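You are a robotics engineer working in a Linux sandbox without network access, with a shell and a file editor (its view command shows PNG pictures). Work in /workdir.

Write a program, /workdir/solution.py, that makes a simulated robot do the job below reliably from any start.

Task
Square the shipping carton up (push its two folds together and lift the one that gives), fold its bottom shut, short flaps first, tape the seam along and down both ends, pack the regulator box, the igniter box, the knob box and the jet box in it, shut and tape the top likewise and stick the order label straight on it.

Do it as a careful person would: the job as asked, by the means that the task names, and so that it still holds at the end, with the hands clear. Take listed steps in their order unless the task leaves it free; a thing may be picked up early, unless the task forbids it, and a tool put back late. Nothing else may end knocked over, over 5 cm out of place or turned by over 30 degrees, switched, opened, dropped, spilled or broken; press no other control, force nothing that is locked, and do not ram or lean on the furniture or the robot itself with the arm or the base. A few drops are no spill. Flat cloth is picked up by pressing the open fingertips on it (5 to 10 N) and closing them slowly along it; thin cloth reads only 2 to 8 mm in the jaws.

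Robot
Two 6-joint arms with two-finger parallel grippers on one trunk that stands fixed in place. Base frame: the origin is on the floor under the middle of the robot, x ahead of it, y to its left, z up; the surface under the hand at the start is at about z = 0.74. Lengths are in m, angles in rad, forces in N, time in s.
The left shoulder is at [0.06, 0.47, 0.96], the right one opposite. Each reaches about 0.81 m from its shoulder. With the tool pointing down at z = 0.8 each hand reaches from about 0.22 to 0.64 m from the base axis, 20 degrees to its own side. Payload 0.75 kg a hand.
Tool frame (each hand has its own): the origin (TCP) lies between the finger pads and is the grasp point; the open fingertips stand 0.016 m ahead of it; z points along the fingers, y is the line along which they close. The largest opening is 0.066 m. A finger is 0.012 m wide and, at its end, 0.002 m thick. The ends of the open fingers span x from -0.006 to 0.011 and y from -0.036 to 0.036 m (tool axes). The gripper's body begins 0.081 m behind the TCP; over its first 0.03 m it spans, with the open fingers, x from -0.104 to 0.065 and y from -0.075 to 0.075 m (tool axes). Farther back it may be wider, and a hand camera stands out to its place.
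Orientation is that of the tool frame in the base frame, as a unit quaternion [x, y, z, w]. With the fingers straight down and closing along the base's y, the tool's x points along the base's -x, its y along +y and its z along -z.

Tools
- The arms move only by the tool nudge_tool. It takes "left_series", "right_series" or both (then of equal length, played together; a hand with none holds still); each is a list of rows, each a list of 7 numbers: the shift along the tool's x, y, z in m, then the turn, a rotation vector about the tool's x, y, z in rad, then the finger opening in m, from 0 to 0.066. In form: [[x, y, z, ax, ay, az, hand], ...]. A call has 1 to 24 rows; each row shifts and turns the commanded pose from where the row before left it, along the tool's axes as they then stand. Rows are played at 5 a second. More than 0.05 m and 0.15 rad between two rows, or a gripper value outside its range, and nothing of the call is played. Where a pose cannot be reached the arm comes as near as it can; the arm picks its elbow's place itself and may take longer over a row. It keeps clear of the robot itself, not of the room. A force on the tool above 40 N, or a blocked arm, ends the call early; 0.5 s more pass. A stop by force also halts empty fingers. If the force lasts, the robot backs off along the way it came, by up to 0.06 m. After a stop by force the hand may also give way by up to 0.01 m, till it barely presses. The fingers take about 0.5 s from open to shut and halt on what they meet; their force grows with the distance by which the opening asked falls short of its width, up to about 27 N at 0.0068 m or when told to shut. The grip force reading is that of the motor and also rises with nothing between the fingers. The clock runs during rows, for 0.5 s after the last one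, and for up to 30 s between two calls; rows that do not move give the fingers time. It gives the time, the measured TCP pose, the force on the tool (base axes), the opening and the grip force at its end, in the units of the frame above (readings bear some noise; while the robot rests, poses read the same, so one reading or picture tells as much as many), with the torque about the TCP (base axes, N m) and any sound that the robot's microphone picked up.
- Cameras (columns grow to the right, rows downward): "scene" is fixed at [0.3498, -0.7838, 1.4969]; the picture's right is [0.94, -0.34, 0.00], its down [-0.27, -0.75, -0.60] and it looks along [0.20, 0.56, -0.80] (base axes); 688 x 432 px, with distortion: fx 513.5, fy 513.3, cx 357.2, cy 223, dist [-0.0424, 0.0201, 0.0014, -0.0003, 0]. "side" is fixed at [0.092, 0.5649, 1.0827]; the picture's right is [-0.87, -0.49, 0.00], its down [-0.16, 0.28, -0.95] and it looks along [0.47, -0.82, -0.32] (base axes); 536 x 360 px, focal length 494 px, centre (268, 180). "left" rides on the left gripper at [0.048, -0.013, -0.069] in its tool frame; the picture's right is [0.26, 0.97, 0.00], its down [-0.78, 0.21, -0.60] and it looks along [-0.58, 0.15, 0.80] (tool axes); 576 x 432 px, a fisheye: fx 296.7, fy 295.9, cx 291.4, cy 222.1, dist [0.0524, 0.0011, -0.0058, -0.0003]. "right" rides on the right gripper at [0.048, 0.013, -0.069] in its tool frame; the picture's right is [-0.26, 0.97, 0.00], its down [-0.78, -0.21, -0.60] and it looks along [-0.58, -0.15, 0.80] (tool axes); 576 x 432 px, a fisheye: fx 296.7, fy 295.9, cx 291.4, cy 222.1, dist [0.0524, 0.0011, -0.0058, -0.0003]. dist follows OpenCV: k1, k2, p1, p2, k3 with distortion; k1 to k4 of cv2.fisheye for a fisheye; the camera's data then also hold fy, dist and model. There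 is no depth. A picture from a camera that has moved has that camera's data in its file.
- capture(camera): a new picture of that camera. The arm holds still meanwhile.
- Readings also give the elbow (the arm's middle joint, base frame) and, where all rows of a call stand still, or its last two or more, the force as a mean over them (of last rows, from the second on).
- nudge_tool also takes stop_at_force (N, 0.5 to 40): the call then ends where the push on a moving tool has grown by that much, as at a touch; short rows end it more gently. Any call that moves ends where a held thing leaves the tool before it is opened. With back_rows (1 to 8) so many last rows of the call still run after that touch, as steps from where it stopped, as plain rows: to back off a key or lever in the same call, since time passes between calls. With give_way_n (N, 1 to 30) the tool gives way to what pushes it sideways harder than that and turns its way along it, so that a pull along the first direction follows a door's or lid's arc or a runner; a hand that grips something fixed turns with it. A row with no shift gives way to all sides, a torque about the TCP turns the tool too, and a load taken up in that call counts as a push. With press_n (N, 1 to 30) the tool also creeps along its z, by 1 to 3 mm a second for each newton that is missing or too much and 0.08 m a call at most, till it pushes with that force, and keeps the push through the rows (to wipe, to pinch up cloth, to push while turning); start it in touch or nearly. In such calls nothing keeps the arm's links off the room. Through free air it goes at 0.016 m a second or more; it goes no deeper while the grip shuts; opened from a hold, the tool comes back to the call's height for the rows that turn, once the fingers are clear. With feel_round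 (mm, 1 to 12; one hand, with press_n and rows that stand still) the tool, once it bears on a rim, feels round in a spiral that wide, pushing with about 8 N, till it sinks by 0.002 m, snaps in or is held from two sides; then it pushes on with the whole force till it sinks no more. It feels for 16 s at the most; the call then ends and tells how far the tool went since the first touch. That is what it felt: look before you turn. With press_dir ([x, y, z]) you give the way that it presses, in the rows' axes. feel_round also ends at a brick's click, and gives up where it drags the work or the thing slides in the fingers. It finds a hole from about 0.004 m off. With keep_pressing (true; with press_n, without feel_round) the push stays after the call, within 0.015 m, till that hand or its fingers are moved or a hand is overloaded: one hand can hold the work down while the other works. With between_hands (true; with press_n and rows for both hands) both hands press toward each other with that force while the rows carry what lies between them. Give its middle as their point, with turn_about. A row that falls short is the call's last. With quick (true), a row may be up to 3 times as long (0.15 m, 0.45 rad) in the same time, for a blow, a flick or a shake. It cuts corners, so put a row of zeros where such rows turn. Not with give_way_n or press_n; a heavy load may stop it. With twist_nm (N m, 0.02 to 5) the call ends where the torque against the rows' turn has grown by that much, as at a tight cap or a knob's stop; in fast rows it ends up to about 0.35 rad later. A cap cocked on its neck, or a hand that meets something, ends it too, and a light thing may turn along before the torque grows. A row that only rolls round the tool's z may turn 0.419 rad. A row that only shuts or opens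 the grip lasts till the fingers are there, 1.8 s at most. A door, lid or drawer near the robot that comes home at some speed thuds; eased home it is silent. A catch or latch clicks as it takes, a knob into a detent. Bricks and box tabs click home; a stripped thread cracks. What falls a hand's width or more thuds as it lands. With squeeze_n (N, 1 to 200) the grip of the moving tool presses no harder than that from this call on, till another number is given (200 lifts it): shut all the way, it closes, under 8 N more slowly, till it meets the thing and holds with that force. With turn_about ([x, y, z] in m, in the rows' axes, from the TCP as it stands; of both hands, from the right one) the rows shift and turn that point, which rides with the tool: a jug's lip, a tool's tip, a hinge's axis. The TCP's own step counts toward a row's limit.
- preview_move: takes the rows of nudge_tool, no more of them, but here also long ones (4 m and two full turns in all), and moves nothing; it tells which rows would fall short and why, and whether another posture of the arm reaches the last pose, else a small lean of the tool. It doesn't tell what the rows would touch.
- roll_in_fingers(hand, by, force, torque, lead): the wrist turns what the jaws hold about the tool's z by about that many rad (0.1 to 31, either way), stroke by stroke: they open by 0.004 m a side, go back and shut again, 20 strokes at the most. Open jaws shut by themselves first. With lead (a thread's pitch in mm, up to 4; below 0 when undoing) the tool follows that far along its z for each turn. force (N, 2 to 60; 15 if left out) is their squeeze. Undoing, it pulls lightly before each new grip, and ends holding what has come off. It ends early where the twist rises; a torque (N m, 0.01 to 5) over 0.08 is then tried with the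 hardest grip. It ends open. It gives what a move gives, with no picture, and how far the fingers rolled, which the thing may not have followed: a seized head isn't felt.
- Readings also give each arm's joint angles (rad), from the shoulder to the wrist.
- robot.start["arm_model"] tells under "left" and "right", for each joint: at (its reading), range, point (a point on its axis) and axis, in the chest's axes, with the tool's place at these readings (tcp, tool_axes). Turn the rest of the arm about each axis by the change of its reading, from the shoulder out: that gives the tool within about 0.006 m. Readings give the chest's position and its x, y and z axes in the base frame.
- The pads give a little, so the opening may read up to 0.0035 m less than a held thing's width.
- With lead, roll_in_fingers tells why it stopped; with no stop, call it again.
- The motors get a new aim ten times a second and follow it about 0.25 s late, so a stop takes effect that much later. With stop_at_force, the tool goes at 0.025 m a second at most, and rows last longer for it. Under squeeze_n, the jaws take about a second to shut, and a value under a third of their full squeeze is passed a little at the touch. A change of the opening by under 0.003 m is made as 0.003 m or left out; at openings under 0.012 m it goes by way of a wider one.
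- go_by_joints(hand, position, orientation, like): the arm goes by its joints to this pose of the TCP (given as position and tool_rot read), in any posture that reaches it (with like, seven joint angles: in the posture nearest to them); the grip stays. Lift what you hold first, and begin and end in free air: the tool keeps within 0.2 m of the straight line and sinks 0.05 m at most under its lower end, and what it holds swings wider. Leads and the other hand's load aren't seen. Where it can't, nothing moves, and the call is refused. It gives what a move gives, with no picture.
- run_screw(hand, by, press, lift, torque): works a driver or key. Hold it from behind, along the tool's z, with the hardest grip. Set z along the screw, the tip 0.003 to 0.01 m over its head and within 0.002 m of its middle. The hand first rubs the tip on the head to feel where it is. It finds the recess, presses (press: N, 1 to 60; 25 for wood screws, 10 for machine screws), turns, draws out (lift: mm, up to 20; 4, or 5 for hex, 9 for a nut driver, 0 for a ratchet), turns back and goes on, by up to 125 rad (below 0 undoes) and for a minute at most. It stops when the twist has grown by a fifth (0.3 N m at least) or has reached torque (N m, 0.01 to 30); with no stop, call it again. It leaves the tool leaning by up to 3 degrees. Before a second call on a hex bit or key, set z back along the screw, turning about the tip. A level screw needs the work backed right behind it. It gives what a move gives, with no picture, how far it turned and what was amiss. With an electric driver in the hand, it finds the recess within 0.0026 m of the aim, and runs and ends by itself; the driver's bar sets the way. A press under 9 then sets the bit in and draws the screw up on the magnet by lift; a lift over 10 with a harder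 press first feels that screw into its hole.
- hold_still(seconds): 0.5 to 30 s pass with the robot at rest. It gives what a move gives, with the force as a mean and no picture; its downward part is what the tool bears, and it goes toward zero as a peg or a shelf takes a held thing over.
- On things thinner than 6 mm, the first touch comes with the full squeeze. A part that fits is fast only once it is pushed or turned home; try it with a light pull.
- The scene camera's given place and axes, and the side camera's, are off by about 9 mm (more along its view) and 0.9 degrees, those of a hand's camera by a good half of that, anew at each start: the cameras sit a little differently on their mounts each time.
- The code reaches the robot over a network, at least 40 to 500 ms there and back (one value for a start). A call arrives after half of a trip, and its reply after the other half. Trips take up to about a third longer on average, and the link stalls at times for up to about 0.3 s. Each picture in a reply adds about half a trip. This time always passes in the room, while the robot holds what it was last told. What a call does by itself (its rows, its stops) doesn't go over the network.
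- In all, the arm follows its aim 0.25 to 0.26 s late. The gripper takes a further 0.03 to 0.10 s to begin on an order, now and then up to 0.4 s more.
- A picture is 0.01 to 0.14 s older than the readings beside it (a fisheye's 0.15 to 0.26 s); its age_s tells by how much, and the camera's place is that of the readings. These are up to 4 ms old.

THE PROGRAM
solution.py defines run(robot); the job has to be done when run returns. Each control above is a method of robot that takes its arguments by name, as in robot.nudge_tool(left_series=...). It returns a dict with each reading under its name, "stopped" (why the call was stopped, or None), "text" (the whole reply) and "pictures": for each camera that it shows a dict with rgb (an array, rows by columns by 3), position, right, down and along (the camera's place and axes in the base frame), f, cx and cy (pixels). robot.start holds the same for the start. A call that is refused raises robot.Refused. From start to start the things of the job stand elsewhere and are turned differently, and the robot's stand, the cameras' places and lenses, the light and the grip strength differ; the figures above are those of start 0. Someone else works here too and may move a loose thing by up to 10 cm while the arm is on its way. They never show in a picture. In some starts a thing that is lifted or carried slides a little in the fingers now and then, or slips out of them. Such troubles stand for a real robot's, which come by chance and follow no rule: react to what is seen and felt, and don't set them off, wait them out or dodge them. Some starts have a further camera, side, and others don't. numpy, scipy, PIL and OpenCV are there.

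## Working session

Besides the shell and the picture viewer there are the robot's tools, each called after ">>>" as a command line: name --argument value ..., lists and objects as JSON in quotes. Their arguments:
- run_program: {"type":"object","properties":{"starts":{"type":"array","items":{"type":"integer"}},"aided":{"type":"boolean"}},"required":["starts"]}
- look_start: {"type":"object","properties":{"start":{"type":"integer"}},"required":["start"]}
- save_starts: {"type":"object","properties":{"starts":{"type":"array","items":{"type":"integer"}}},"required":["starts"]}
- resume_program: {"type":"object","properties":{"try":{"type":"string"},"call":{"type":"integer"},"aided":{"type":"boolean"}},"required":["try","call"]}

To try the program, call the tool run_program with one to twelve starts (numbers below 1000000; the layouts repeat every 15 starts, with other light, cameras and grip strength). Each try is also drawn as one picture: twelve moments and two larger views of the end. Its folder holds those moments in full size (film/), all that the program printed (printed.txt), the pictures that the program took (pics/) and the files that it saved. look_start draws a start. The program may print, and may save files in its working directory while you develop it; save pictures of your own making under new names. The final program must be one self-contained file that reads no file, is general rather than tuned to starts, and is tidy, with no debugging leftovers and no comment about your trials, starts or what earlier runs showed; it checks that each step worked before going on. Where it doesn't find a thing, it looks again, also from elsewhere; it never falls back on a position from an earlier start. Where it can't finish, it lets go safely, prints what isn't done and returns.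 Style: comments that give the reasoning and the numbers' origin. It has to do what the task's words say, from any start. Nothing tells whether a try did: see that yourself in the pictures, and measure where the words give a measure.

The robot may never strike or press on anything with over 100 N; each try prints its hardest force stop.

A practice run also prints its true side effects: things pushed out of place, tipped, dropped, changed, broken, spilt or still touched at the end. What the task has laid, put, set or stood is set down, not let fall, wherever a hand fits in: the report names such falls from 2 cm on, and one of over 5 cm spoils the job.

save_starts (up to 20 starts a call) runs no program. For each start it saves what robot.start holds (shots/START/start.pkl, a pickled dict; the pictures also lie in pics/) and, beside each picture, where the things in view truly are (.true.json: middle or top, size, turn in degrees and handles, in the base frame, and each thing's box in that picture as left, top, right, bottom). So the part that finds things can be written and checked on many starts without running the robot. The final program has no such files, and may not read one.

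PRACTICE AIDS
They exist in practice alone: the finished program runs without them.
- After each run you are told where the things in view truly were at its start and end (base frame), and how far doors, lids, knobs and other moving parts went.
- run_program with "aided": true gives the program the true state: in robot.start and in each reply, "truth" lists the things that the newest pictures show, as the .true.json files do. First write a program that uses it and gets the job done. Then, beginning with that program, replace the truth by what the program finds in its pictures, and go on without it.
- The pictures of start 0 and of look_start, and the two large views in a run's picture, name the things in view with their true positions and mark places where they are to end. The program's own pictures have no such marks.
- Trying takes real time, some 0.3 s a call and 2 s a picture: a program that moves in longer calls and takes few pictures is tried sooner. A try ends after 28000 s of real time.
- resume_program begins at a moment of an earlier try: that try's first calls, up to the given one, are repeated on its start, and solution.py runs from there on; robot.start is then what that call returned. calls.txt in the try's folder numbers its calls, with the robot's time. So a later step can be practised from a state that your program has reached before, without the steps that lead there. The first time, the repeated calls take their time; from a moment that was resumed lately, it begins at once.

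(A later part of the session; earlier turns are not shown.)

View /tmp/a.png

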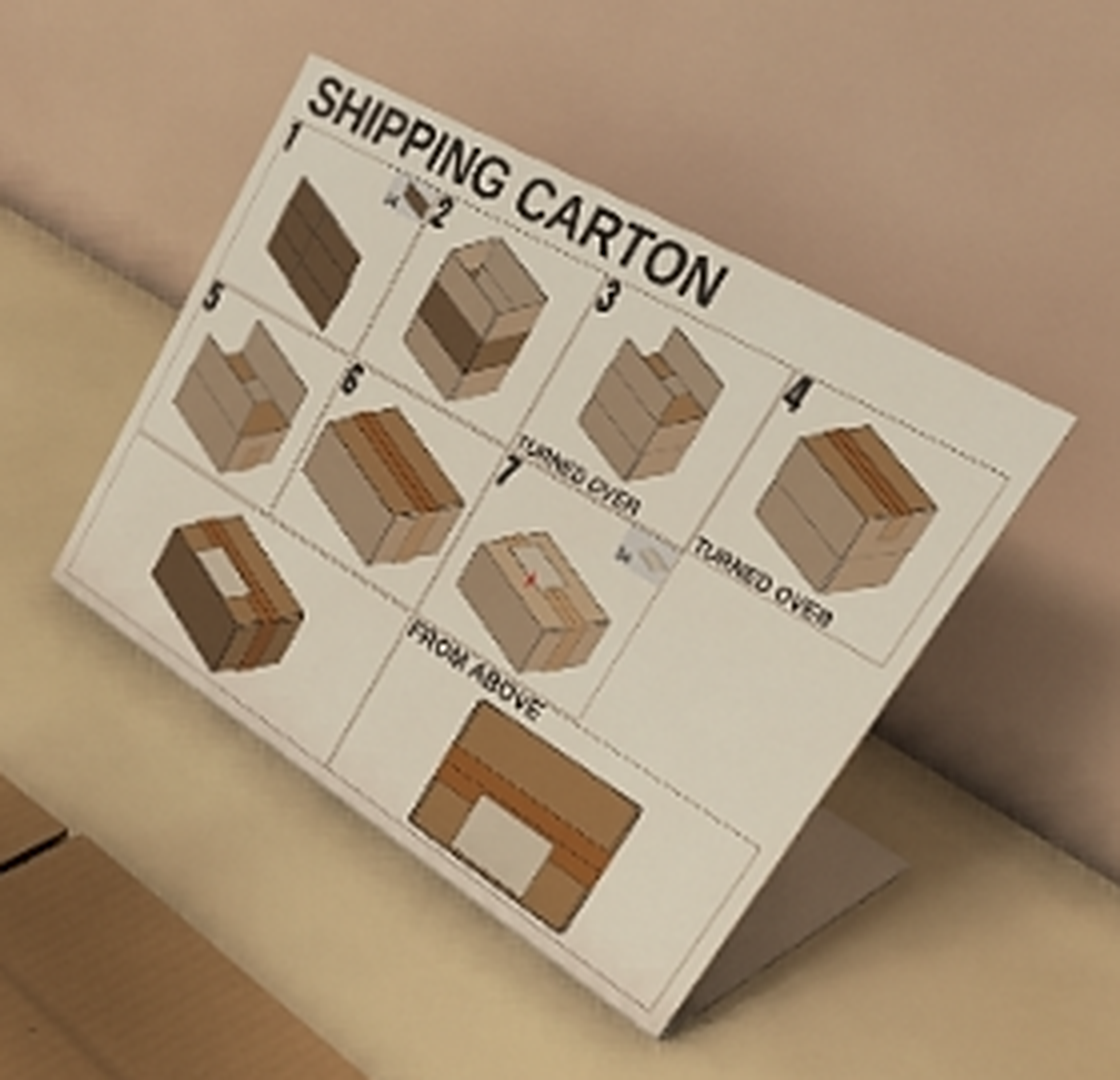

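```bash
cd /workdir; cat > solution.py <<'E'
import numpy as np, os, time, sys
from scipy.spatial.transform import Rotation as Rot
def run(robot):
    print(os.getcwd(), [m for m in dir(robot) if not m.startswith('_')])
    print([t['name'] for t in robot.start['truth']] if 'truth' in robot.start else None)
    r=robot.nudge_tool(right_series=[[0,-0.03,0,0,0,0,0.066]]*10)
    print(r['text']); print(r.keys(), r['pictures'].keys())
    r=robot.nudge_tool(right_series=[[0,0,0,0,0,0,0.066]]*2)
    print(r['text'])
    r=robot.capture(camera='right')
    print(r['text']); print(r.keys(), {k:v for k,v in r['pictures']['right'].items() if k!='rgb'})
    r=robot.preview_move(right_series=[[0,0,0.2,0,0,0,0.066],[-0.5,0,0,0,0,0,0.066]])
    print(r['text'], r.keys())
    r=robot.nudge_tool(right_series=[[0.01,-0.01,0.01,0,0,0,0.066]]*5)
    print(r['text'])
    r=robot.capture(camera='right')
    print([t['name'] for t in r['truth']])
    r=robot.hold_still(seconds=1)
    print(r['text'])
    print(r.get('truth'))
E
```

```text
(no output)
```

>>> run_program --starts '[4]' --aided true

```text
start 4: the program ran to its end; ended at 8 s after 7 calls; force stops 0; side effects: none; picture: runs/002_start4/film.png
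truly, at the start (base frame, m): shipping carton middle [0.504, -0.134, 0.742], turned -90.0 degrees; regulator box middle [0.425, 0.059, 0.759], turned 41.0 degrees; shipping carton inside top [0.459, -0.134, 0.828], turned -90.0 degrees; igniter box middle [0.354, 0.223, 0.755], turned -17.0 degrees; knob box middle [0.532, 0.149, 0.759], turned 177.0 degrees; jet box middle [0.513, 0.256, 0.753], turned 31.0 degrees; order label middle [0.624, 0.142, 0.815], turned -90.0 degrees; shipping carton left bottom flap middle [0.414, -0.098, 0.749], turned to 0.0 degrees (shut 90.0, open 0.0); shipping carton front bottom flap middle [0.41, -0.134, 0.742], turned to 0.0 degrees (shut 90.0, open 0.0); shipping carton left wall middle [0.504, -0.098, 0.749], turned to 2.0 degrees (shut 90.0, open 0.0); shipping carton back bottom flap middle [0.41, -0.303, 0.752], turned to 0.0 degrees (shut 90.0, open 0.0); shipping carton right bottom flap middle [0.414, -0.339, 0.745], turned to -0.0 degrees (shut 90.0, open 0.0); shipping carton back wall middle [0.504, -0.303, 0.752], turned to 178.0 degrees (shut 90.0, open 0.0); shipping carton left top flap middle [0.594, -0.098, 0.749], turned to 0.0 degrees (shut 90.0, open 0.0); shipping carton front top flap middle [0.598, -0.134, 0.742], turned to 0.0 degrees (shut 90.0, open 0.0); shipping carton right wall middle [0.504, -0.339, 0.745], turned to 2.0 degrees (shut 90.0, open 0.0)
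truly, at the end (base frame, m): shipping carton middle [0.504, -0.134, 0.742], turned -90.0 degrees; regulator box middle [0.425, 0.059, 0.759], turned 41.0 degrees; shipping carton inside top [0.459, -0.134, 0.828], turned -90.0 degrees; igniter box middle [0.354, 0.223, 0.755], turned -17.0 degrees; knob box middle [0.532, 0.149, 0.759], turned 177.0 degrees; jet box middle [0.513, 0.256, 0.753], turned 31.0 degrees; order label middle [0.624, 0.142, 0.815], turned -90.0 degrees; shipping carton right bottom flap middle [0.414, -0.339, 0.745], turned to -0.0 degrees (shut 90.0, open 0.0); shipping carton back bottom flap middle [0.41, -0.303, 0.752], turned to 0.0 degrees (shut 90.0, open 0.0); shipping carton right wall middle [0.504, -0.339, 0.745], turned to 2.0 degrees (shut 90.0, open 0.0); red tape gun middle [0.523, -0.56, 0.769], turned 10.0 degrees; shipping carton back wall middle [0.504, -0.303, 0.752], turned to 178.0 degrees (shut 90.0, open 0.0); shipping carton left bottom flap middle [0.414, -0.098, 0.749], turned to 0.0 degrees (shut 90.0, open 0.0); shipping carton right top flap middle [0.594, -0.339, 0.745], turned to -0.0 degrees (shut 90.0, open 0.0); shipping carton back top flap middle [0.598, -0.303, 0.752], turned to 0.0 degrees (shut 90.0, open 0.0); shipping carton front bottom flap middle [0.41, -0.134, 0.742], turned to 0.0 degrees (shut 90.0, open 0.0)
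truly, parts that move: shipping carton left bottom flap turns from 90 (shut) to 0 (open) degrees: 0 at the start, 0 to 0 on the way, 0 at the end; shipping carton front bottom flap turns from 90 (shut) to 0 (open) degrees: 0 at the start, 0 to 0 on the way, 0 at the end; shipping carton left wall turns from 90 (shut) to 0 (open) degrees: 2 at the start, 2 to 2 on the way, 2 at the end; shipping carton back bottom flap turns from 90 (shut) to 0 (open) degrees: 0 at the start, 0 to 0 on the way, 0 at the end; shipping carton right bottom flap turns from 90 (shut) to 0 (open) degrees: -0 at the start, -0 to -0 on the way, -0 at the end; shipping carton back wall turns from 90 (shut) to 0 (open) degrees: 178 at the start, 178 to 178 on the way, 178 at the end; shipping carton left top flap turns from 90 (shut) to 0 (open) degrees: 0 at the start, 0 to 0 on the way, 0 at the end; shipping carton front top flap turns from 90 (shut) to 0 (open) degrees: 0 at the start, 0 to 0 on the way, 0 at the end
': 'igniter box', 'centre': [0.354, 0.223, 0.755], 'size': [0.045, 0.085, 0.03], 'yaw': -17.0, 'tilt': 0, 'foot_top_z': [0.74, 0.77]}, {'name': 'knob box', 'centre': [0.532, 0.149, 0.759], 'size': [0.052, 0.052, 0.038], 'yaw': 177.0, 'tilt': 0, 'foot_top_z': [0.74, 0.778]}, {'name': 'jet box', 'centre': [0.513, 0.256, 0.753], 'size': [0.04, 0.05, 0.026], 'yaw': 31.0, 'tilt': 0, 'foot_top_z': [0.74, 0.766]}, {'name': 'order label', 'centre': [0.624, 0.142, 0.815], 'size': [0.076, 0.114, 0.0], 'yaw': -90.0, 'tilt': 0, 'foot_top_z': [0.814, 0.816]}, {'name': 'shipping carton right bottom flap', 'centre': [0.414, -0.339, 0.745], 'handles': [[0.379, -0.311, 0.744]], 'moves': 'turns', 'axis': [0.0, 1.0, -0.03], 'pivot': [0.457, -0.339, 0.745], 'now': -0.0, 'shut_open': [90.0, 0.0]}, {'name':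 'shipping carton back bottom flap', 'centre': [0.41, -0.303, 0.752], 'handles': [[0.375, -0.342, 0.752]], 'moves': 'turns', 'axis': [0.0, -1.0, 0.0], 'pivot': [0.453, -0.303, 0.752], 'now': 0.0, 'shut_open': [90.0, 0.0]}, {'name': 'shipping carton right wall', 'centre': [0.504, -0.339, 0.745], 'moves': 'turns', 'axis': [-1.0, 0.0, 0.0], 'pivot': [0.504, -0.254, 0.743], 'now': 2.0, 'shut_open': [90.0, 0.0]}, {'name': 'red tape gun', 'centre': [0.523, -0.56, 0.769], 'size': [0.307, 0.125, 0.058], 'yaw': 10.0, 'tilt': 0, 'foot_top_z': [0.74, 0.798], 'handles': [[0.434, -0.593, 0.769]]}, {'name': 'shipping carton back wall', 'centre': [0.504, -0.303, 0.752], 'moves': 'turns', 'axis': [-1.0, 0.0, 0.0], 'pivot': [0.504, -0.423, 0.75], 'now': 178.0, 'shut_open': [90.0, 0.0]}, {'name': 'shipping carton left bottom flap', 'centre': [0.414, -0.098, 0.749], 'handles': [[0.379, -0.126, 0.75]], 'moves': 'turns', 'axis': [0.0, -1.0, 0.03], 'pivot': [0.457, -0.098, 0.749], 'now': 0.0, 'shut_open': [90.0, 0.0]}, {'name': 'shipping carton right top flap', 'centre': [0.594, -0.339, 0.745], 'handles': [[0.629, -0.339, 0.745]], 'moves': 'turns', 'axis': [0.0, -1.0, 0.03], 'pivot': [0.551, -0.339, 0.745], 'now': -0.0, 'shut_open': [90.0, 0.0]}, {'name': 'shipping carton back top flap', 'centre': [0.598, -0.303, 0.752], 'handles': [[0.633, -0.303, 0.752]], 'moves': 'turns', 'axis': [0.0, 1.0, 0.0], 'pivot': [0.555, -0.303, 0.752], 'now': 0.0, 'shut_open': [90.0, 0.0]}, {'name': 'shipping carton front bottom flap', 'centre': [0.41, -0.134, 0.742], 'handles': [[0.375, -0.095, 0.742]], 'moves': 'turns', 'axis': [0.0, 1.0, 0.0], 'pivot': [0.453, -0.134, 0.742], 'now': 0.0, 'shut_open': [90.0, 0.0]}]
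```

```bash
cd /workdir; ls -R runs | head -50; cut -c1-600 runs/002_start4/printed.txt; cat runs/002_start4/calls.txt
```

```text
runs:
002_start4

runs/002_start4:
calls.txt
film
film.png
pics
printed.txt
solution.py

runs/002_start4/film:
00_0s.png
01_0s.png
02_0s.png
03_6s.png
04_6s.png
05_6s.png
06_6s.png
07_6s.png
08_6s.png
09_8s.png
10_8s.png
11_8s.png

runs/002_start4/pics:
000_left.json
000_left.png
000_right.json
000_right.png
000_scene.json
000_scene.png
000_side.json
000_side.png
003_right.json
003_right.png
007_right.json
007_right.png
/workdir/runs/002_start4 ['Refused', 'start']
['shipping carton', 'regulator box', 'shipping carton inside', 'igniter box', 'knob box', 'jet box', 'order label', 'shipping carton left bottom flap', 'shipping carton front bottom flap', 'shipping carton left wall', 'shipping carton back bottom flap', 'shipping carton right bottom flap', 'shipping carton back wall', 'shipping carton left top flap', 'shipping carton front top flap', 'shipping carton right wall']
clock: 2.6
left_position: [0.3211, 0.1489, 1.0291]
left_tool_rot: [0.001, 1.0, 0.005, -0.004]
left_contact_force: [0.8, -0.4, -0.6]
left_moment: [-0.03, -0.11, -0.02]
left_finger_gap: 0.066
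left_gripper_force: 0.0
left_joint angles: [0.887, 0.195, 0.0, 1.421, 0.002, 1.538, 0.885]
left_elbow: [0.134, 0.3789, 1.243]
right_position: [0.3367, -0.4127, 1.0031]
right_tool_rot: [-0.002, 1.0, 0.002, -0.007]
right_contact_force: [5.6, 1.1, 1.6]
right_moment: [-0.01, -0.07, -0.06]
right_finger_gap: 0.066
right_gripper_force: 0.1
right_joint angles: [0.199, -0.222, 0.0, 2.004, 0.007, 1.374, 0.194]
right_elbow: [0.052, -0.4719, 1.2661]
right joints allow a turn about the tool's z of: [2.793, -3.142]
chest position: [-0.0001, -0.0001, 0.96]
chest axes: [[1.0, 0.0, 0.0], [0.0, 1.0, 0.0], [0.0, 0.0, 1.0]]
dict_keys(['stopped', 'text', 'clock', 'left_position', 'left_tool_rot', 'left_contact_force', 'left_moment', 'left_finger_gap', 'left_gripper_force', 'left_joint angles', 'left_elbow', 'right_position', 'right_tool_rot', 'right_contact_force', 'right_moment', 'right_finger_gap', 'right_gripper_force', 'right_joint angles', 'right_elbow', "right joints allow a turn about the tool's z of", 'chest position', 'chest axes', 'truth', 'pictures']) dict_keys([])
clock: 3.7
left_position: [0.3212, 0.1489, 1.0291]
left_tool_rot: [0.001, 1.0, 0.005, -0.004]
left_contact_force: [-0.1, 0.2, -0.4]
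left_mean force: [-0.13, -0.15, -0.12]
left_moment: [-0.07, -0.09, 0.01]
left_finger_gap: 0.066
left_gripper_force: 0.1
left_joint angles: [0.887, 0.195, 0.0, 1.421, 0.002, 1.538, 0.885]
left_elbow: [0.134, 0.3789, 1.243]
right_position: [0.3365, -0.4138, 1.0031]
right_tool_rot: [-0.001, 1.0, 0.002, -0.008]
right_contact_force: [5.8, 0.9, 1.2]
right_mean force: [5.85, 1.78, 1.28]
right_moment: [-0.03, -0.05, 0.0]
right_finger_gap: 0.066
right_gripper_force: 0.1
right_joint angles: [0.195, -0.223, 0.0, 2.005, 0.007, 1.374, 0.192]
right_elbow: [0.052, -0.4719, 1.2661]
right joints allow a turn about the tool's z of: [2.793, -3.142]
chest position: [-0.0001, -0.0001, 0.96]
chest axes: [[1.0, 0.0, 0.0], [0.0, 1.0, 0.0], [0.0, 0.0, 1.0]]
taken
dict_keys(['stopped', 'text', 'taken', 'truth', 'pictures']) {'position': array([ 0.2901, -0.4011,  1.0731]), 'right': array([ 0.2545,  0.9671, -0.0029]), 'down': array([ 0.785 , -0.2049,  0.5846]), 'along': array([ 0.5648, -0.1511, -0.8113]), 'f': 296.7, 'cx': 291.4, 'cy': 222.1, 'fy': 295.9, 'dist': array([ 0.0524,  0.0011, -0.0058, -0.0003]), 'model': 'fisheye', 'age_s': 0.18}
right hand would fall short: row 2 (row 2: joint 2 at its end (1 is at the shoulder); short by 0.174 m and 0.0 rad; no clear posture reaches the last pose from here) dict_keys(['stopped', 'text', 'right hand would fall short', 'truth', 'pictures'])
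clock: 5.8
left_position: [0.3212, 0.149, 1.0291]
left_tool_rot: [0.001, 1.0, 0.005, -0.005]
left_contact_force: [0.0, -0.4, -0.3]
left_moment: [-0.04, -0.05, 0.01]
left_finger_gap: 0.066
left_gripper_force: 0.0
left_joint angles: [0.887, 0.195, 0.0, 1.421, 0.002, 1.539, 0.885]
left_elbow: [0.134, 0.3789, 1.243]
right_position: [0.2848, -0.4642, 0.9541]
right_tool_rot: [-0.001, 1.0, 0.003, -0.008]
right_contact_force: [4.2, -0.6, 1.9]
right_moment: [-0.05, 0.11, 0.03]
right_finger_gap: 0.066
right_gripper_force: 0.0
right_joint angles: [0.019, -0.367, 0.0, 2.304, 0.009, 1.222, 0.014]
right_elbow: [0.0079, -0.4709, 1.2609]
right joints allow a turn about the tool's z of: [2.967, -2.967]
chest position: [-0.0001, -0.0001, 0.96]
chest axes: [[1.0, 0.0, 0.0], [0.0, 1.0, 0.0], [0.0, 0.0, 1.0]]
['shipping carton', 'regulator box', 'shipping carton inside', 'igniter box', 'knob box', 'jet box', 'order label', 'shipping carton right bottom flap', 'shipping carton back bottom flap', 'shipping carton right wall', 'red tape gun', 'shipping carton back wall', 'shipping carton left bottom flap', 'shipping carton right top flap', 'shipping carton back top flap', 'shipping carton front bottom flap']
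clock: 7.7
left_position: [0.3212, 0.1491, 1.0292]
left_tool_rot: [0.001, 1.0, 0.005, -0.005]
left_contact_force: [0.3, 0.1, 0.1]
left_mean force: [-0.07, -0.2, -0.29]
left_moment: [-0.03, -0.06, 0.02]
left_finger_gap: 0.066
left_gripper_force: 0.2
left_joint angles: [0.887, 0.195, 0.0, 1.421, 0.002, 1.539, 0.885]
left_elbow: [0.134, 0.3789, 1.243]
right_position: [0.284, -0.4645, 0.9537]
right_tool_rot: [-0.001, 1.0, 0.003, -0.009]
right_contact_force: [5.7, 2.0, 0.8]
right_mean force: [5.63, 0.13, 1.13]
right_moment: [-0.04, 0.14, -0.01]
right_finger_gap: 0.066
right_gripper_force: 0.1
right_joint angles: [0.019, -0.368, 0.0, 2.307, 0.009, 1.22, 0.014]
right_elbow: [0.0079, -0.4709, 1.2609]
chest position: [-0.0001, -0.0001, 0.96]
chest axes: [[1.0, 0.0, 0.0], [0.0, 1.0, 0.0], [0.0, 0.0, 1.0]]
[{'name': 'shipping carton', 'centre': [0.504, -0.134, 0.742], 'size': [0.24, 0.101, 0.004], 'yaw': -90.0, 'tilt': 0, 'foot_top_z': [0.74, 0.743]}, {'name': 'regulator box', 'centre': [0.425, 0.059, 0.759], 'size': [0.055, 0.09, 0.038], 'yaw': 41.0, 'tilt': 0, 'foot_top_z': [0.74, 0.778]}, {'name': 'shipping carton inside', 'top': [0.459, -0.134, 0.828], 'size': [0.228, 0.158], 'yaw': -90.0}, {'name': 'igniter box', 'centre': [0.354, 0.223, 0.755], 'size': [0.045, 0.085, 0.03], 'yaw': -17.0, 'tilt': 0, 'foot_top_z': [0.74, 0.77]}, {'name': 'knob box', 'centre': [0.532, 0.149, 0.759], 'size': [
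1 2.6 s nudge_tool
2 3.7 s nudge_tool
3 3.9 s capture
4 4.1 s preview_move
5 5.8 s nudge_tool
6 5.9 s capture
7 7.7 s hold_still
```

View /workdir/runs/002_start4/film.png

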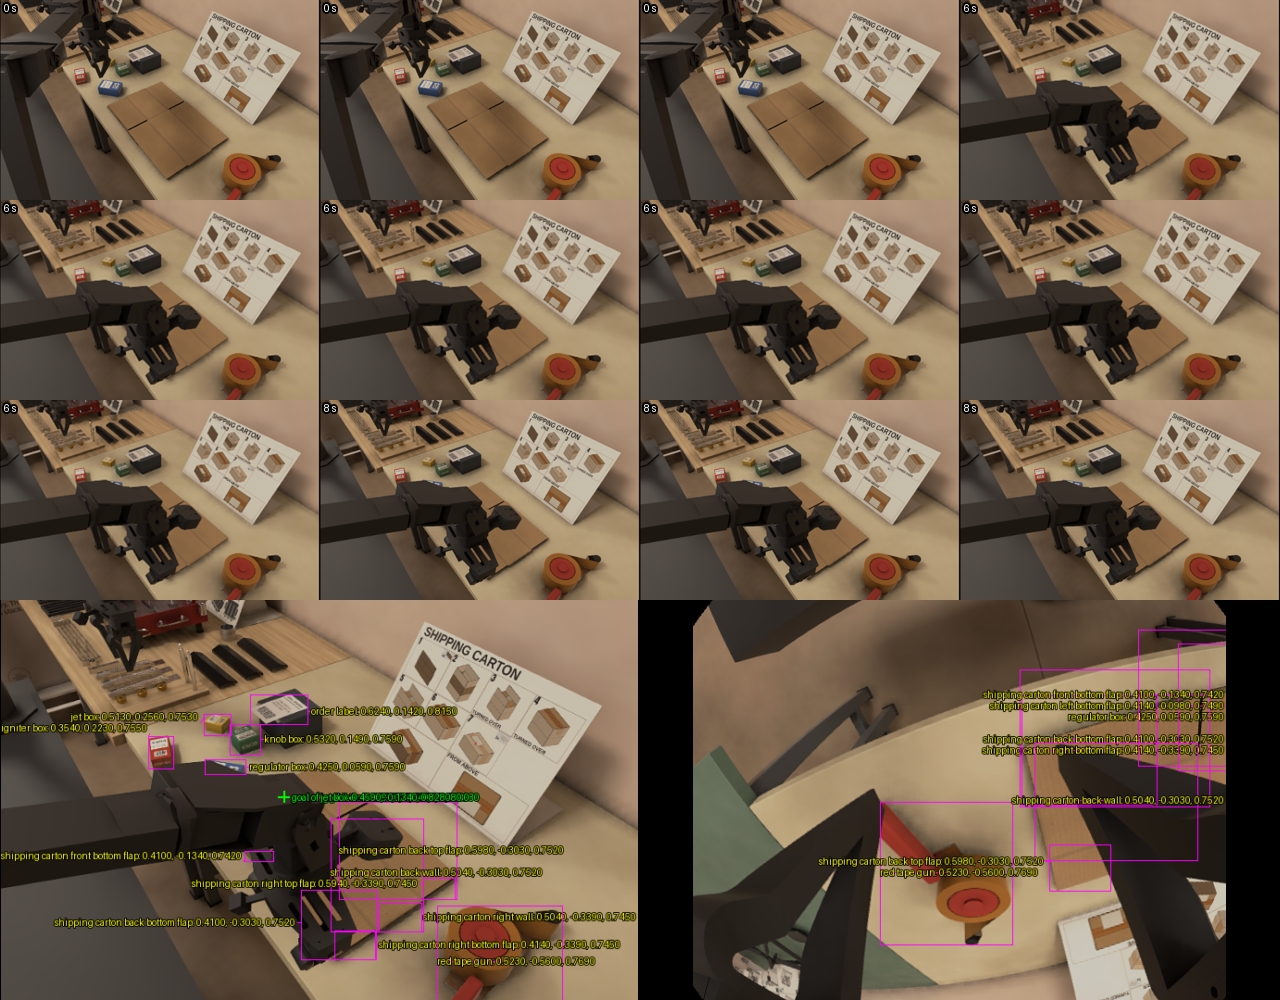

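```bash
mkdir -p /workdir/dev && cd /workdir/dev && cat > lib0.py <<'E'
import numpy as np, cv2, pickle, os, json
from scipy.spatial.transform import Rotation as Rot
np.set_printoptions(precision=4, suppress=True, linewidth=200)
X, Y, Z = np.eye(3)
def unit(v):
    v=np.asarray(v,float); return v/np.linalg.norm(v)
def rot(v): return Rot.from_rotvec(np.asarray(v,float)).as_matrix()
def rotvec(R): return Rot.from_matrix(R).as_rotvec()
def rz(a): return rot(Z*a)
def frame(z, y):
    z=unit(z); y=unit(np.asarray(y,float)-z*np.dot(y,z))
    return np.column_stack([np.cross(y,z),y,z])
DOWN=frame(-Z,Y)
UPPER,FORE,TOOL,BEND=0.3058,0.3000,0.1997,0.196
SH={'left':np.array([0.06,0.47,0.96]),'right':np.array([0.06,-0.47,0.96])}
LIM=np.array([[-3.054,3.054],[-1.815,1.2217],[0.035,3.106],[-3.054,3.054],[-1.8326,2.199],[-3.054,3.054]])
T0=np.column_stack([Z,-Y,X])*1.0
T0=np.column_stack([-Z,Y,X])
def mir(side): return np.array([-1,1,1,-1,1,-1.]) if side=='left' else np.ones(6)
def fk(side,q,full=False):
    q=np.asarray(q)*mir(side)
    R=rz(q[0]); e=SH[side]+R@rot(Y*(q[1]+BEND))@Z*UPPER
    R=R@rot(Y*(q[1]+q[2]-np.pi/2)); w=e+R[:,0]*FORE
    R=R@rot(X*q[3])@rot(Y*q[4])@rot(X*q[5])
    p=w+R[:,0]*TOOL
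    return (p,R@T0,e,w) if full else (p,R@T0)
def ik(side,p,R):
    w=p-R[:,2]*TOOL-SH[side]; d=np.linalg.norm(w)
    if d>UPPER+FORE-1e-3: return []
    q1=np.arctan2(w[1],w[0]); el=np.arctan2(np.hypot(w[0],w[1]),w[2])
    a=np.arccos((UPPER**2+d*d-FORE**2)/(2*UPPER*d)); b=np.arccos((UPPER**2+FORE**2-d*d)/(2*UPPER*FORE))
    q2=el-a-BEND; q3=np.pi-b+BEND
    M=(rz(q1)@rot(Y*(q2+q3-np.pi/2))).T@R@T0.T
    out=[]
    for s in (1,-1):
        q5=s*np.arccos(np.clip(M[0,0],-1,1))
        q4=np.arctan2(s*M[1,0],-s*M[2,0]); q6=np.arctan2(s*M[0,1],s*M[0,2])
        q=np.array([q1,q2,q3,q4,q5,q6])*mir(side)
        if np.all(q>LIM[:,0]) and np.all(q<LIM[:,1]): out.append(q)
    return out
LOG=None
def log(*a):
    global LOG
    if LOG is None: LOG=open('log.txt','w')
    print(*a,file=LOG); LOG.flush()
class Hand:
    def __init__(s,side): s.side=side
    def read(s,r):
        k=s.side
        s.p=np.array(r[k+'_position']); s.R=Rot.from_quat(r[k+'_tool_rot']).as_matrix()
        s.F=np.array(r.get(k+'_mean force',r[k+'_contact_force'])); s.M=np.array(r[k+'_moment']); s.gap=r[k+'_finger_gap']; s.gf=r[k+'_gripper_force']
        s.q=np.delete(r[k+'_joint angles'],2)
    def sync(s): s.cp,s.cR=s.p.copy(),s.R.copy()
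class Bot:
    def __init__(s,robot):
        s.robot=robot; s.n=0; s.L=Hand('left'); s.R=Hand('right'); s.truth={}
        r=robot.start
        if 'left_position' not in r: r=robot.hold_still(seconds=0.5)
        s.take(r)
        for h in (s.L,s.R): h.sync(); h.grip=0.066
    def take(s,r):
        if 'left_position' in r:
            s.L.read(r); s.R.read(r)
        if 'truth' in r: s.truth={t['name'].replace('shipping carton ','').replace('shipping ',''):t for t in r['truth']}
        s.last=r
    def call(s,name,**k):
        r=getattr(s.robot,name)(**k); s.n+=1; s.take(r); return r
    def snap(s,cam):
        return s.call('capture',camera=cam)['pictures'][cam]
    def line(s,h,p=None,R=None,grip=None,step=0.03,turn=0.12,n=None,frm=None):
        p0,R0,g0=frm if frm is not None else (h.cp,h.cR,h.grip)
        p=p0 if p is None else np.asarray(p,float); R=R0 if R is None else R; g=g0 if grip is None else grip
        w=rotvec(R0.T@R)
        if n is None: n=max(1,int(np.ceil(np.linalg.norm(p-p0)/step)),int(np.ceil(np.linalg.norm(w)/turn)))
        return [(p0+(p-p0)*i/n,R0@rot(w*i/n),g) for i in range(1,n+1)]
    def play(s,paths,**k):
        n=max(len(v) for v in paths.values())
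        for i in range(0,n,24):
            a={}; ends={}
            for h,path in paths.items():
                path=path+[path[-1]]*(n-len(path)); p0,R0=h.cp,h.cR; rows=[]
                for p,R,g in path[i:i+24]:
                    rows.append([*map(float,R0.T@(p-p0)),*map(float,rotvec(R0.T@R)),float(g)]); p0,R0=p,R
                a[h.side+'_series']=rows; ends[h]=(p0,R0,g)
            r=s.call('nudge_tool',**a,**k)
            for h,(p,R,g) in ends.items(): h.cp,h.cR,h.grip=p,R,g
            extra=[l for l in r['text'].split('\n') if not l.startswith(('left_','right_','chest','clock','left joints','right joints'))]
            for h in paths: log(s.n,h.side[0],'cmd',h.cp,'err',(h.p-h.cp)*1000,'rot',np.degrees(rotvec(h.R@h.cR.T)).round(1),'F',h.F,'gap',h.gap,h.gf,*extra)
            if r['stopped']:
                for h in paths: h.sync()
                return r
        return r
    def move(s,h,p=None,R=None,grip=None,step=0.03,turn=0.12,**k):
        return s.play({h:s.line(h,p,R,grip,step,turn)},**k)
    def joints(s,h,p,R,like=None):
        k={}
        if like is not None: k['like']=[float(v) for v in np.insert(like,2,0)]
        r=s.call('go_by_joints',hand=h.side,position=[float(v) for v in p],orientation=[float(v) for v in Rot.from_matrix(R).as_quat()],**k)
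        h.cp,h.cR=np.array(p,float),R
        log(s.n,'joints',h.side,h.cp,'err',(h.p-h.cp)*1000,h.q,r['stopped'])
        return r
CAMP={'left':np.array([0.048,-0.013,-0.069]),'right':np.array([0.048,0.013,-0.069])}
CAMR={'left':np.array([[0.26,0.97,0],[-0.78,0.21,-0.6],[-0.58,0.15,0.8]]).T,'right':np.array([[-0.26,0.97,0],[-0.78,-0.21,-0.6],[-0.58,-0.15,0.8]]).T}
E
cat > /tmp/t.py <<'E'
import sys; sys.path.insert(0,'/workdir/dev')
from lib0 import *
for i in range(0,15,4):
  s=pickle.load(open(f'/workdir/shots/{i}/start.pkl','rb'))
  for side in('left','right'):
    q=np.delete(s[side+'_joint angles'],2); p,R=fk(side,q); Rt=Rot.from_quat(s[side+'_tool_rot']).as_matrix()
    print(p-s[side+'_position'],rotvec(R@Rt.T), [x-q for x in ik(side,np.array(s[side+'_position']),Rt)][:1])
E
python3 /tmp/t.py
```

```text
[-0.0002 -0.0002  0.0005] [-0.0011 -0.0002  0.    ] [array([-0.0003,  0.0006,  0.0006, -0.0004, -0.0002, -0.0003])]
[-0.0001  0.0001 -0.0004] [0.0001 0.0005 0.0023] [array([-0.0002, -0.0002, -0.0012, -0.0003,  0.0011,  0.0021])]
[-0.0003  0.      0.0004] [-0.0004 -0.0002 -0.001 ] [array([-0.0006,  0.0011, -0.0002, -0.0001, -0.0005,  0.0004])]
[ 0.0003 -0.0002 -0.0004] [-0.0022  0.0015  0.    ] [array([ 0.0007, -0.0021,  0.0019,  0.0002, -0.0024,  0.0007])]
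[-0.0004 -0.0005 -0.0002] [ 0.0013  0.0019 -0.002 ] [array([-0.001 , -0.0022,  0.0027, -0.0006, -0.0026,  0.001 ])]
[-0.0003 -0.0001 -0.0004] [ 0.0001  0.0016 -0.    ] [array([ 0.0002, -0.0001, -0.0013, -0.0011,  0.0003,  0.0004])]
[0.0002 0.0004 0.0004] [-0.0004 -0.0012 -0.    ] [array([ 0.0004,  0.0015, -0.0008,  0.0009,  0.0003,  0.0005])]
[-0.     -0.0002 -0.0001] [-0.0006  0.0002  0.001 ] [array([ 0.0001,  0.0002, -0.0007,  0.0002, -0.0001,  0.0011])]
```

```bash
cd /workdir/dev && cat > mk <<'E'
#!/bin/bash
cd /workdir/dev; cat "$@" > ../solution.py; python3 -m py_compile ../solution.py
E
chmod +x mk
cat > mont.py <<'E'
#!/usr/bin/env python3
import sys,glob,os
from PIL import Image, ImageDraw
# mont.py cols scale files...
cols=int(sys.argv[1]); sc=float(sys.argv[2]); fs=sys.argv[3:]
ims=[Image.open(f).convert('RGB') for f in fs]
ims=[im.resize((int(im.width*sc),int(im.height*sc)),Image.LANCZOS) for im in ims]
w=max(i.width for i in ims); h=max(i.height for i in ims)
W=Image.new('RGB',(cols*w,((len(ims)+cols-1)//cols)*h))
for j,(im,f) in enumerate(zip(ims,fs)):
    ImageDraw.Draw(im).text((3,3),os.path.basename(f)[:-4],fill=(0,255,255))
    W.paste(im,((j%cols)*w,(j//cols)*h))
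W.save('/tmp/m.png'); print(W.size)
E
chmod +x mont.py
cat > e1.py <<'E'
def aim(side,cam,target,up):
    """tool pose whose camera stands at cam and looks at target; 'up' is the picture's up"""
    al=unit(np.array(target)-cam); dn=unit(-np.array(up,float)+al*np.dot(up,al))
    C=np.column_stack([np.cross(dn,al),dn,al]); U,_,V=np.linalg.svd(CAMR[side]); R=C@(U@V).T
    return np.array(cam)-R@CAMP[side],R
def run(robot):
    b=Bot(robot); h=b.R
    G=np.array([0.53,-0.555,0.769])
    views=[((0.50,-0.56,1.0),(0.54,-0.56,0.77),(-1,0,0)),
           ((0.50,-0.55,0.92),(0.54,-0.545,0.77),(-1,0,0)),
           ((0.58,-0.55,0.92),(0.61,-0.54,0.77),(-1,0,0)),
           ((0.50,-0.40,0.90),(0.52,-0.53,0.77),(0,0,-1)),
           ((0.60,-0.40,0.90),(0.60,-0.53,0.77),(0,0,-1)),
           ((0.40,-0.44,0.90),(0.50,-0.53,0.77),(0,0,-1)),
           ((0.52,-0.70,0.90),(0.55,-0.55,0.77),(0,0,-1)),
           ((0.52,-0.22,1.02),(0.74,-0.2,0.88),(0,0,-1)),
           ]
    for c,t,u in views:
        p,R=aim('right',np.array(c),t,u); qs=ik('right',p,R); log(p,qs)
        if not qs: continue
        b.move(h,h.cp+Z*0.06); 
        try:
            b.joints(h,p+Z*0.05,R); b.move(h,p); b.snap('right')
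        except robot.Refused as e: log(e)
    b.move(h,h.cp+Z*0.06)
    b.joints(h,(0.35,-0.47,0.9),DOWN)
    b.move(h,(0.35,-0.47,0.78),grip=0.0)
    b.snap('right');b.snap('scene')
    for i in range(8):
        r=b.move(h,h.cp-Z*0.007)
        if r['stopped']: break
    b.move(h); b.move(h,h.cp+Z*0.001); b.move(h,h.cp+Z*0.06);b.move(h)
E
./mk lib0.py e1.py
```

```text
(no output)
```

>>> run_program --starts '[4]'

```text
start 4: the program ran to its end; ended at 46 s after 42 calls; force stops 1, the hardest at 45 N; side effects: none; picture: runs/003_start4/film.png
truly, at the start (base frame, m): shipping carton middle [0.504, -0.134, 0.742], turned -90.0 degrees; regulator box middle [0.425, 0.059, 0.759], turned 41.0 degrees; shipping carton inside top [0.459, -0.134, 0.828], turned -90.0 degrees; igniter box middle [0.354, 0.223, 0.755], turned -17.0 degrees; knob box middle [0.532, 0.149, 0.759], turned 177.0 degrees; jet box middle [0.513, 0.256, 0.753], turned 31.0 degrees; order label middle [0.624, 0.142, 0.815], turned -90.0 degrees; shipping carton left bottom flap middle [0.414, -0.098, 0.749], turned to 0.0 degrees (shut 90.0, open 0.0); shipping carton front bottom flap middle [0.41, -0.134, 0.742], turned to 0.0 degrees (shut 90.0, open 0.0); shipping carton left wall middle [0.504, -0.098, 0.749], turned to 2.0 degrees (shut 90.0, open 0.0); shipping carton back bottom flap middle [0.41, -0.303, 0.752], turned to 0.0 degrees (shut 90.0, open 0.0); shipping carton right bottom flap middle [0.414, -0.339, 0.745], turned to -0.0 degrees (shut 90.0, open 0.0); shipping carton back wall middle [0.504, -0.303, 0.752], turned to 178.0 degrees (shut 90.0, open 0.0); shipping carton left top flap middle [0.594, -0.098, 0.749], turned to 0.0 degrees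 (shut 90.0, open 0.0); shipping carton front top flap middle [0.598, -0.134, 0.742], turned to 0.0 degrees (shut 90.0, open 0.0); shipping carton right wall middle [0.504, -0.339, 0.745], turned to 2.0 degrees (shut 90.0, open 0.0)
truly, at the end (base frame, m): shipping carton middle [0.504, -0.134, 0.742], turned -90.0 degrees; regulator box middle [0.425, 0.059, 0.759], turned 41.0 degrees; shipping carton inside top [0.459, -0.134, 0.828], turned -90.0 degrees; igniter box middle [0.354, 0.223, 0.755], turned -17.0 degrees; knob box middle [0.532, 0.149, 0.759], turned 177.0 degrees; jet box middle [0.513, 0.256, 0.753], turned 31.0 degrees; order label middle [0.624, 0.142, 0.815], turned -90.0 degrees; shipping carton right bottom flap middle [0.414, -0.339, 0.745], turned to -0.0 degrees (shut 90.0, open 0.0); shipping carton back bottom flap middle [0.41, -0.303, 0.752], turned to 0.0 degrees (shut 90.0, open 0.0); shipping carton right wall middle [0.504, -0.339, 0.745], turned to 2.0 degrees (shut 90.0, open 0.0); red tape gun middle [0.523, -0.56, 0.769], turned 10.0 degrees; shipping carton back wall middle [0.504, -0.303, 0.752], turned to 178.0 degrees (shut 90.0, open 0.0); shipping carton right top flap middle [0.594, -0.339, 0.745], turned to -0.0 degrees (shut 90.0, open 0.0); shipping carton back top flap middle [0.598, -0.303, 0.752], turned to 0.0 degrees (shut 90.0, open 0.0); shipping carton front bottom flap middle [0.41, -0.134, 0.742], turned to 0.0 degrees (shut 90.0, open 0.0); shipping carton left bottom flap middle [0.414, -0.098, 0.749], turned to 0.0 degrees (shut 90.0, open 0.0)
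truly, parts that move: shipping carton left bottom flap turns from 90 (shut) to 0 (open) degrees: 0 at the start, 0 to 0 on the way, 0 at the end; shipping carton front bottom flap turns from 90 (shut) to 0 (open) degrees: 0 at the start, 0 to 0 on the way, 0 at the end; shipping carton left wall turns from 90 (shut) to 0 (open) degrees: 2 at the start, 2 to 2 on the way, 2 at the end; shipping carton back bottom flap turns from 90 (shut) to 0 (open) degrees: 0 at the start, 0 to 0 on the way, 0 at the end; shipping carton right bottom flap turns from 90 (shut) to 0 (open) degrees: -0 at the start, -0 to -0 on the way, -0 at the end; shipping carton back wall turns from 90 (shut) to 0 (open) degrees: 178 at the start, 178 to 178 on the way, 178 at the end; shipping carton left top flap turns from 90 (shut) to 0 (open) degrees: 0 at the start, 0 to 0 on the way, 0 at the end; shipping carton front top flap turns from 90 (shut) to 0 (open) degrees: 0 at the start, 0 to 0 on the way, 0 at the end
```

```bash
cd /workdir/runs/003_start4; cut -c1-330 log.txt | tail -32; ../../dev/mont.py 3 1 $(ls pics/*right.png | tail -n +2)
```

```text
[ 0.5087 -0.4589  0.8392] [array([ 0.0915,  0.4871,  1.6482, -0.1781,  1.0067,  1.3446]), array([ 0.0915,  0.4871,  1.6482,  2.9635, -1.0067, -1.797 ])]
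9 r cmd [ 0.5206 -0.5476  0.8975] err [ -6.6604   0.2044 -25.0043] rot [0.5 3.4 0. ] F [-2.1 -0.6 -4.1] gap 0.066 0.1
10 joints right [ 0.5087 -0.4589  0.8892] err [ -2.7987  -1.5295 -18.4333] [ 0.087  0.454  1.587 -0.161  1.145  1.311] None
11 r cmd [ 0.5087 -0.4589  0.8392] err [-1.1987  0.2705  0.1667] rot [ 0.1  0.4 -0.2] F [2.7 0.5 2. ] gap 0.066 0.1
[ 0.5996 -0.4592  0.8389] [array([ 0.0732,  0.7946,  1.0849, -0.1505,  1.2783,  1.4282]), array([ 0.0732,  0.7946,  1.0849,  2.9911, -1.2783, -1.7134])]
13 r cmd [ 0.5087 -0.4589  0.8992] err [ -8.5987  -0.5295 -23.6333] rot [-0.3  3.  -0.2] F [-1.1 -0.5 -2.9] gap 0.066 0.1
14 joints right [ 0.5996 -0.4592  0.8889] err [-4.1459  1.0523 -7.7863] [ 0.077  0.749  1.028 -0.15   1.401  1.405] None
15 r cmd [ 0.5996 -0.4592  0.8389] err [-1.4459  0.2523 -3.7863] rot [-0.   0.4  0.4] F [2.6 1.4 1.8] gap 0.066 0.1
[ 0.4445 -0.4805  0.8399] [array([ 0.0314,  0.2617,  2.0269, -0.1678,  0.7444,  0.6211]), array([ 0.0314,  0.2617,  2.0269,  2.9738, -0.7444, -2.5205])]
17 r cmd [ 0.5996 -0.4592  0.8989] err [ -6.6459  -0.5477 -31.5863] rot [-0.3  3.2 -0.2] F [-1.8 -0.2 -4.4] gap 0.066 0.0
18 joints right [ 0.4445 -0.4805  0.8899] err [ -2.203    0.8291 -12.8095] [ 0.033  0.199  1.963 -0.143  0.908  0.592] None
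19 r cmd [ 0.4445 -0.4805  0.8399] err [-1.403   0.9291 -0.5095] rot [ 0.2  0.2 -0.1] F [1.1 1.  2. ] gap 0.066 0.0
[ 0.5329 -0.6374  0.8439] [array([-0.4273,  0.6747,  1.3023,  0.2343,  1.2235, -2.1477]), array([-0.4273,  0.6747,  1.3023, -2.9072, -1.2235,  0.9939])]
21 r cmd [ 0.4445 -0.4805  0.8999] err [ -8.903   -0.9709 -18.5095] rot [ 0.   2.6 -0.2] F [-0.9  0.7 -3.7] gap 0.066 0.2
22 joints right [ 0.5329 -0.6374  0.8939] err [-3.6797  2.2073 -6.5727] [-0.424  0.618  1.25   0.22   1.347 -2.11 ] None
23 r cmd [ 0.5329 -0.6374  0.8439] err [-0.8797  1.3073 -0.9727] rot [0.  0.4 0.2] F [ 3.3 -1.5  2.1] gap 0.066 0.1
[ 0.5908 -0.2139  0.9733] [array([ 0.4982,  0.6237,  0.9766, -0.1543,  1.2086,  0.1778]), array([ 0.4982,  0.6237,  0.9766,  2.9873, -1.2086, -2.9638])]
25 r cmd [ 0.5329 -0.6374  0.9039] err [ -5.5797   3.1073 -26.8727] rot [1.4 2.9 0.3] F [-1.4  1.  -3.8] gap 0.066 0.0
26 joints right [ 0.5908 -0.2139  1.0233] err [ -0.6283  -1.2834 -15.9058] [ 0.497  0.658  0.794 -0.145  1.389  0.143] None
27 r cmd [ 0.5908 -0.2139  0.9733] err [  0.3717  -0.3834 -12.4058] rot [-0.7  1.6 -0.1] F [6.1 2.9 1.8] gap 0.066 0.0
29 r cmd [ 0.5908 -0.2139  1.0333] err [-0.0283 -0.8834 -9.4058] rot [-0.6  1.2 -0.1] F [-10.7  -6.7  -5.7] gap 0.066 0.1
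30 joints right [ 0.35 -0.47  0.9 ] err [-1.3  0.9 -6.7] [ 0.005 -0.042  2.213 -0.003  1.     0.003] None
31 r cmd [ 0.35 -0.47  0.78] err [0.9 0.6 2.6] rot [0.  0.  0.2] F [2.  0.2 2.4] gap 0.0 16.2
34 r cmd [ 0.35  -0.47   0.773] err [0.8 0.4 1. ] rot [0.  0.  0.2] F [ 2.6 -0.7  2.8] gap 0.0 15.9
35 r cmd [ 0.35  -0.47   0.766] err [0.6 0.3 1. ] rot [0.  0.  0.2] F [2.  0.5 1.9] gap 0.0 16.3
36 r cmd [ 0.35  -0.47   0.759] err [-0.4  0.2  0.3] rot [0.  0.2 0.2] F [ 0.3 -0.5  2.2] gap 0.0 16.0
37 r cmd [ 0.35  -0.47   0.752] err [0.2 0.2 4.1] rot [0.  0.  0.2] F [-2.4 -1.6 15.1] gap 0.0 16.5
38 r cmd [ 0.35  -0.47   0.745] err [ 0.1  0.2 11.2] rot [0.1 0.  0.1] F [ 1.1 -1.2  2.2] gap 0.0003 0.3 stops so far: 1, the hardest at 45 N stopped in row 1 (right hand): the force on the tool passed its limit at 45 N (the readings are from after the stop); the commanded pose is now the measured one
39 r cmd [ 0.3501 -0.4698  0.7562] err [ 0.1 -0.1  0. ] rot [0. 0. 0.] F [-1.14  0.39  1.56] gap 0.0 0.0 stops so far: 1, the hardest at 45 N
40 r cmd [ 0.3501 -0.4698  0.7572] err [ 0.1 -0.1 -1. ] rot [0. 0. 0.] F [-0.4  1.1  1.3] gap 0.0 0.1 stops so far: 1, the hardest at 45 N
41 r cmd [ 0.3501 -0.4698  0.8172] err [-6.3  0.2 -8.8] rot [0.1 1.3 0.1] F [-1.  -0.2 -3.1] gap 0.0 0.0 stops so far: 1, the hardest at 45 N
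42 r cmd [ 0.3501 -0.4698  0.8172] err [-6.2  0.1 -7.9] rot [0.1 1.4 0.1] F [-1.29 -0.17 -5.05] gap 0.0 0.1 stops so far: 1, the hardest at 45 N
(1728, 1296)
```

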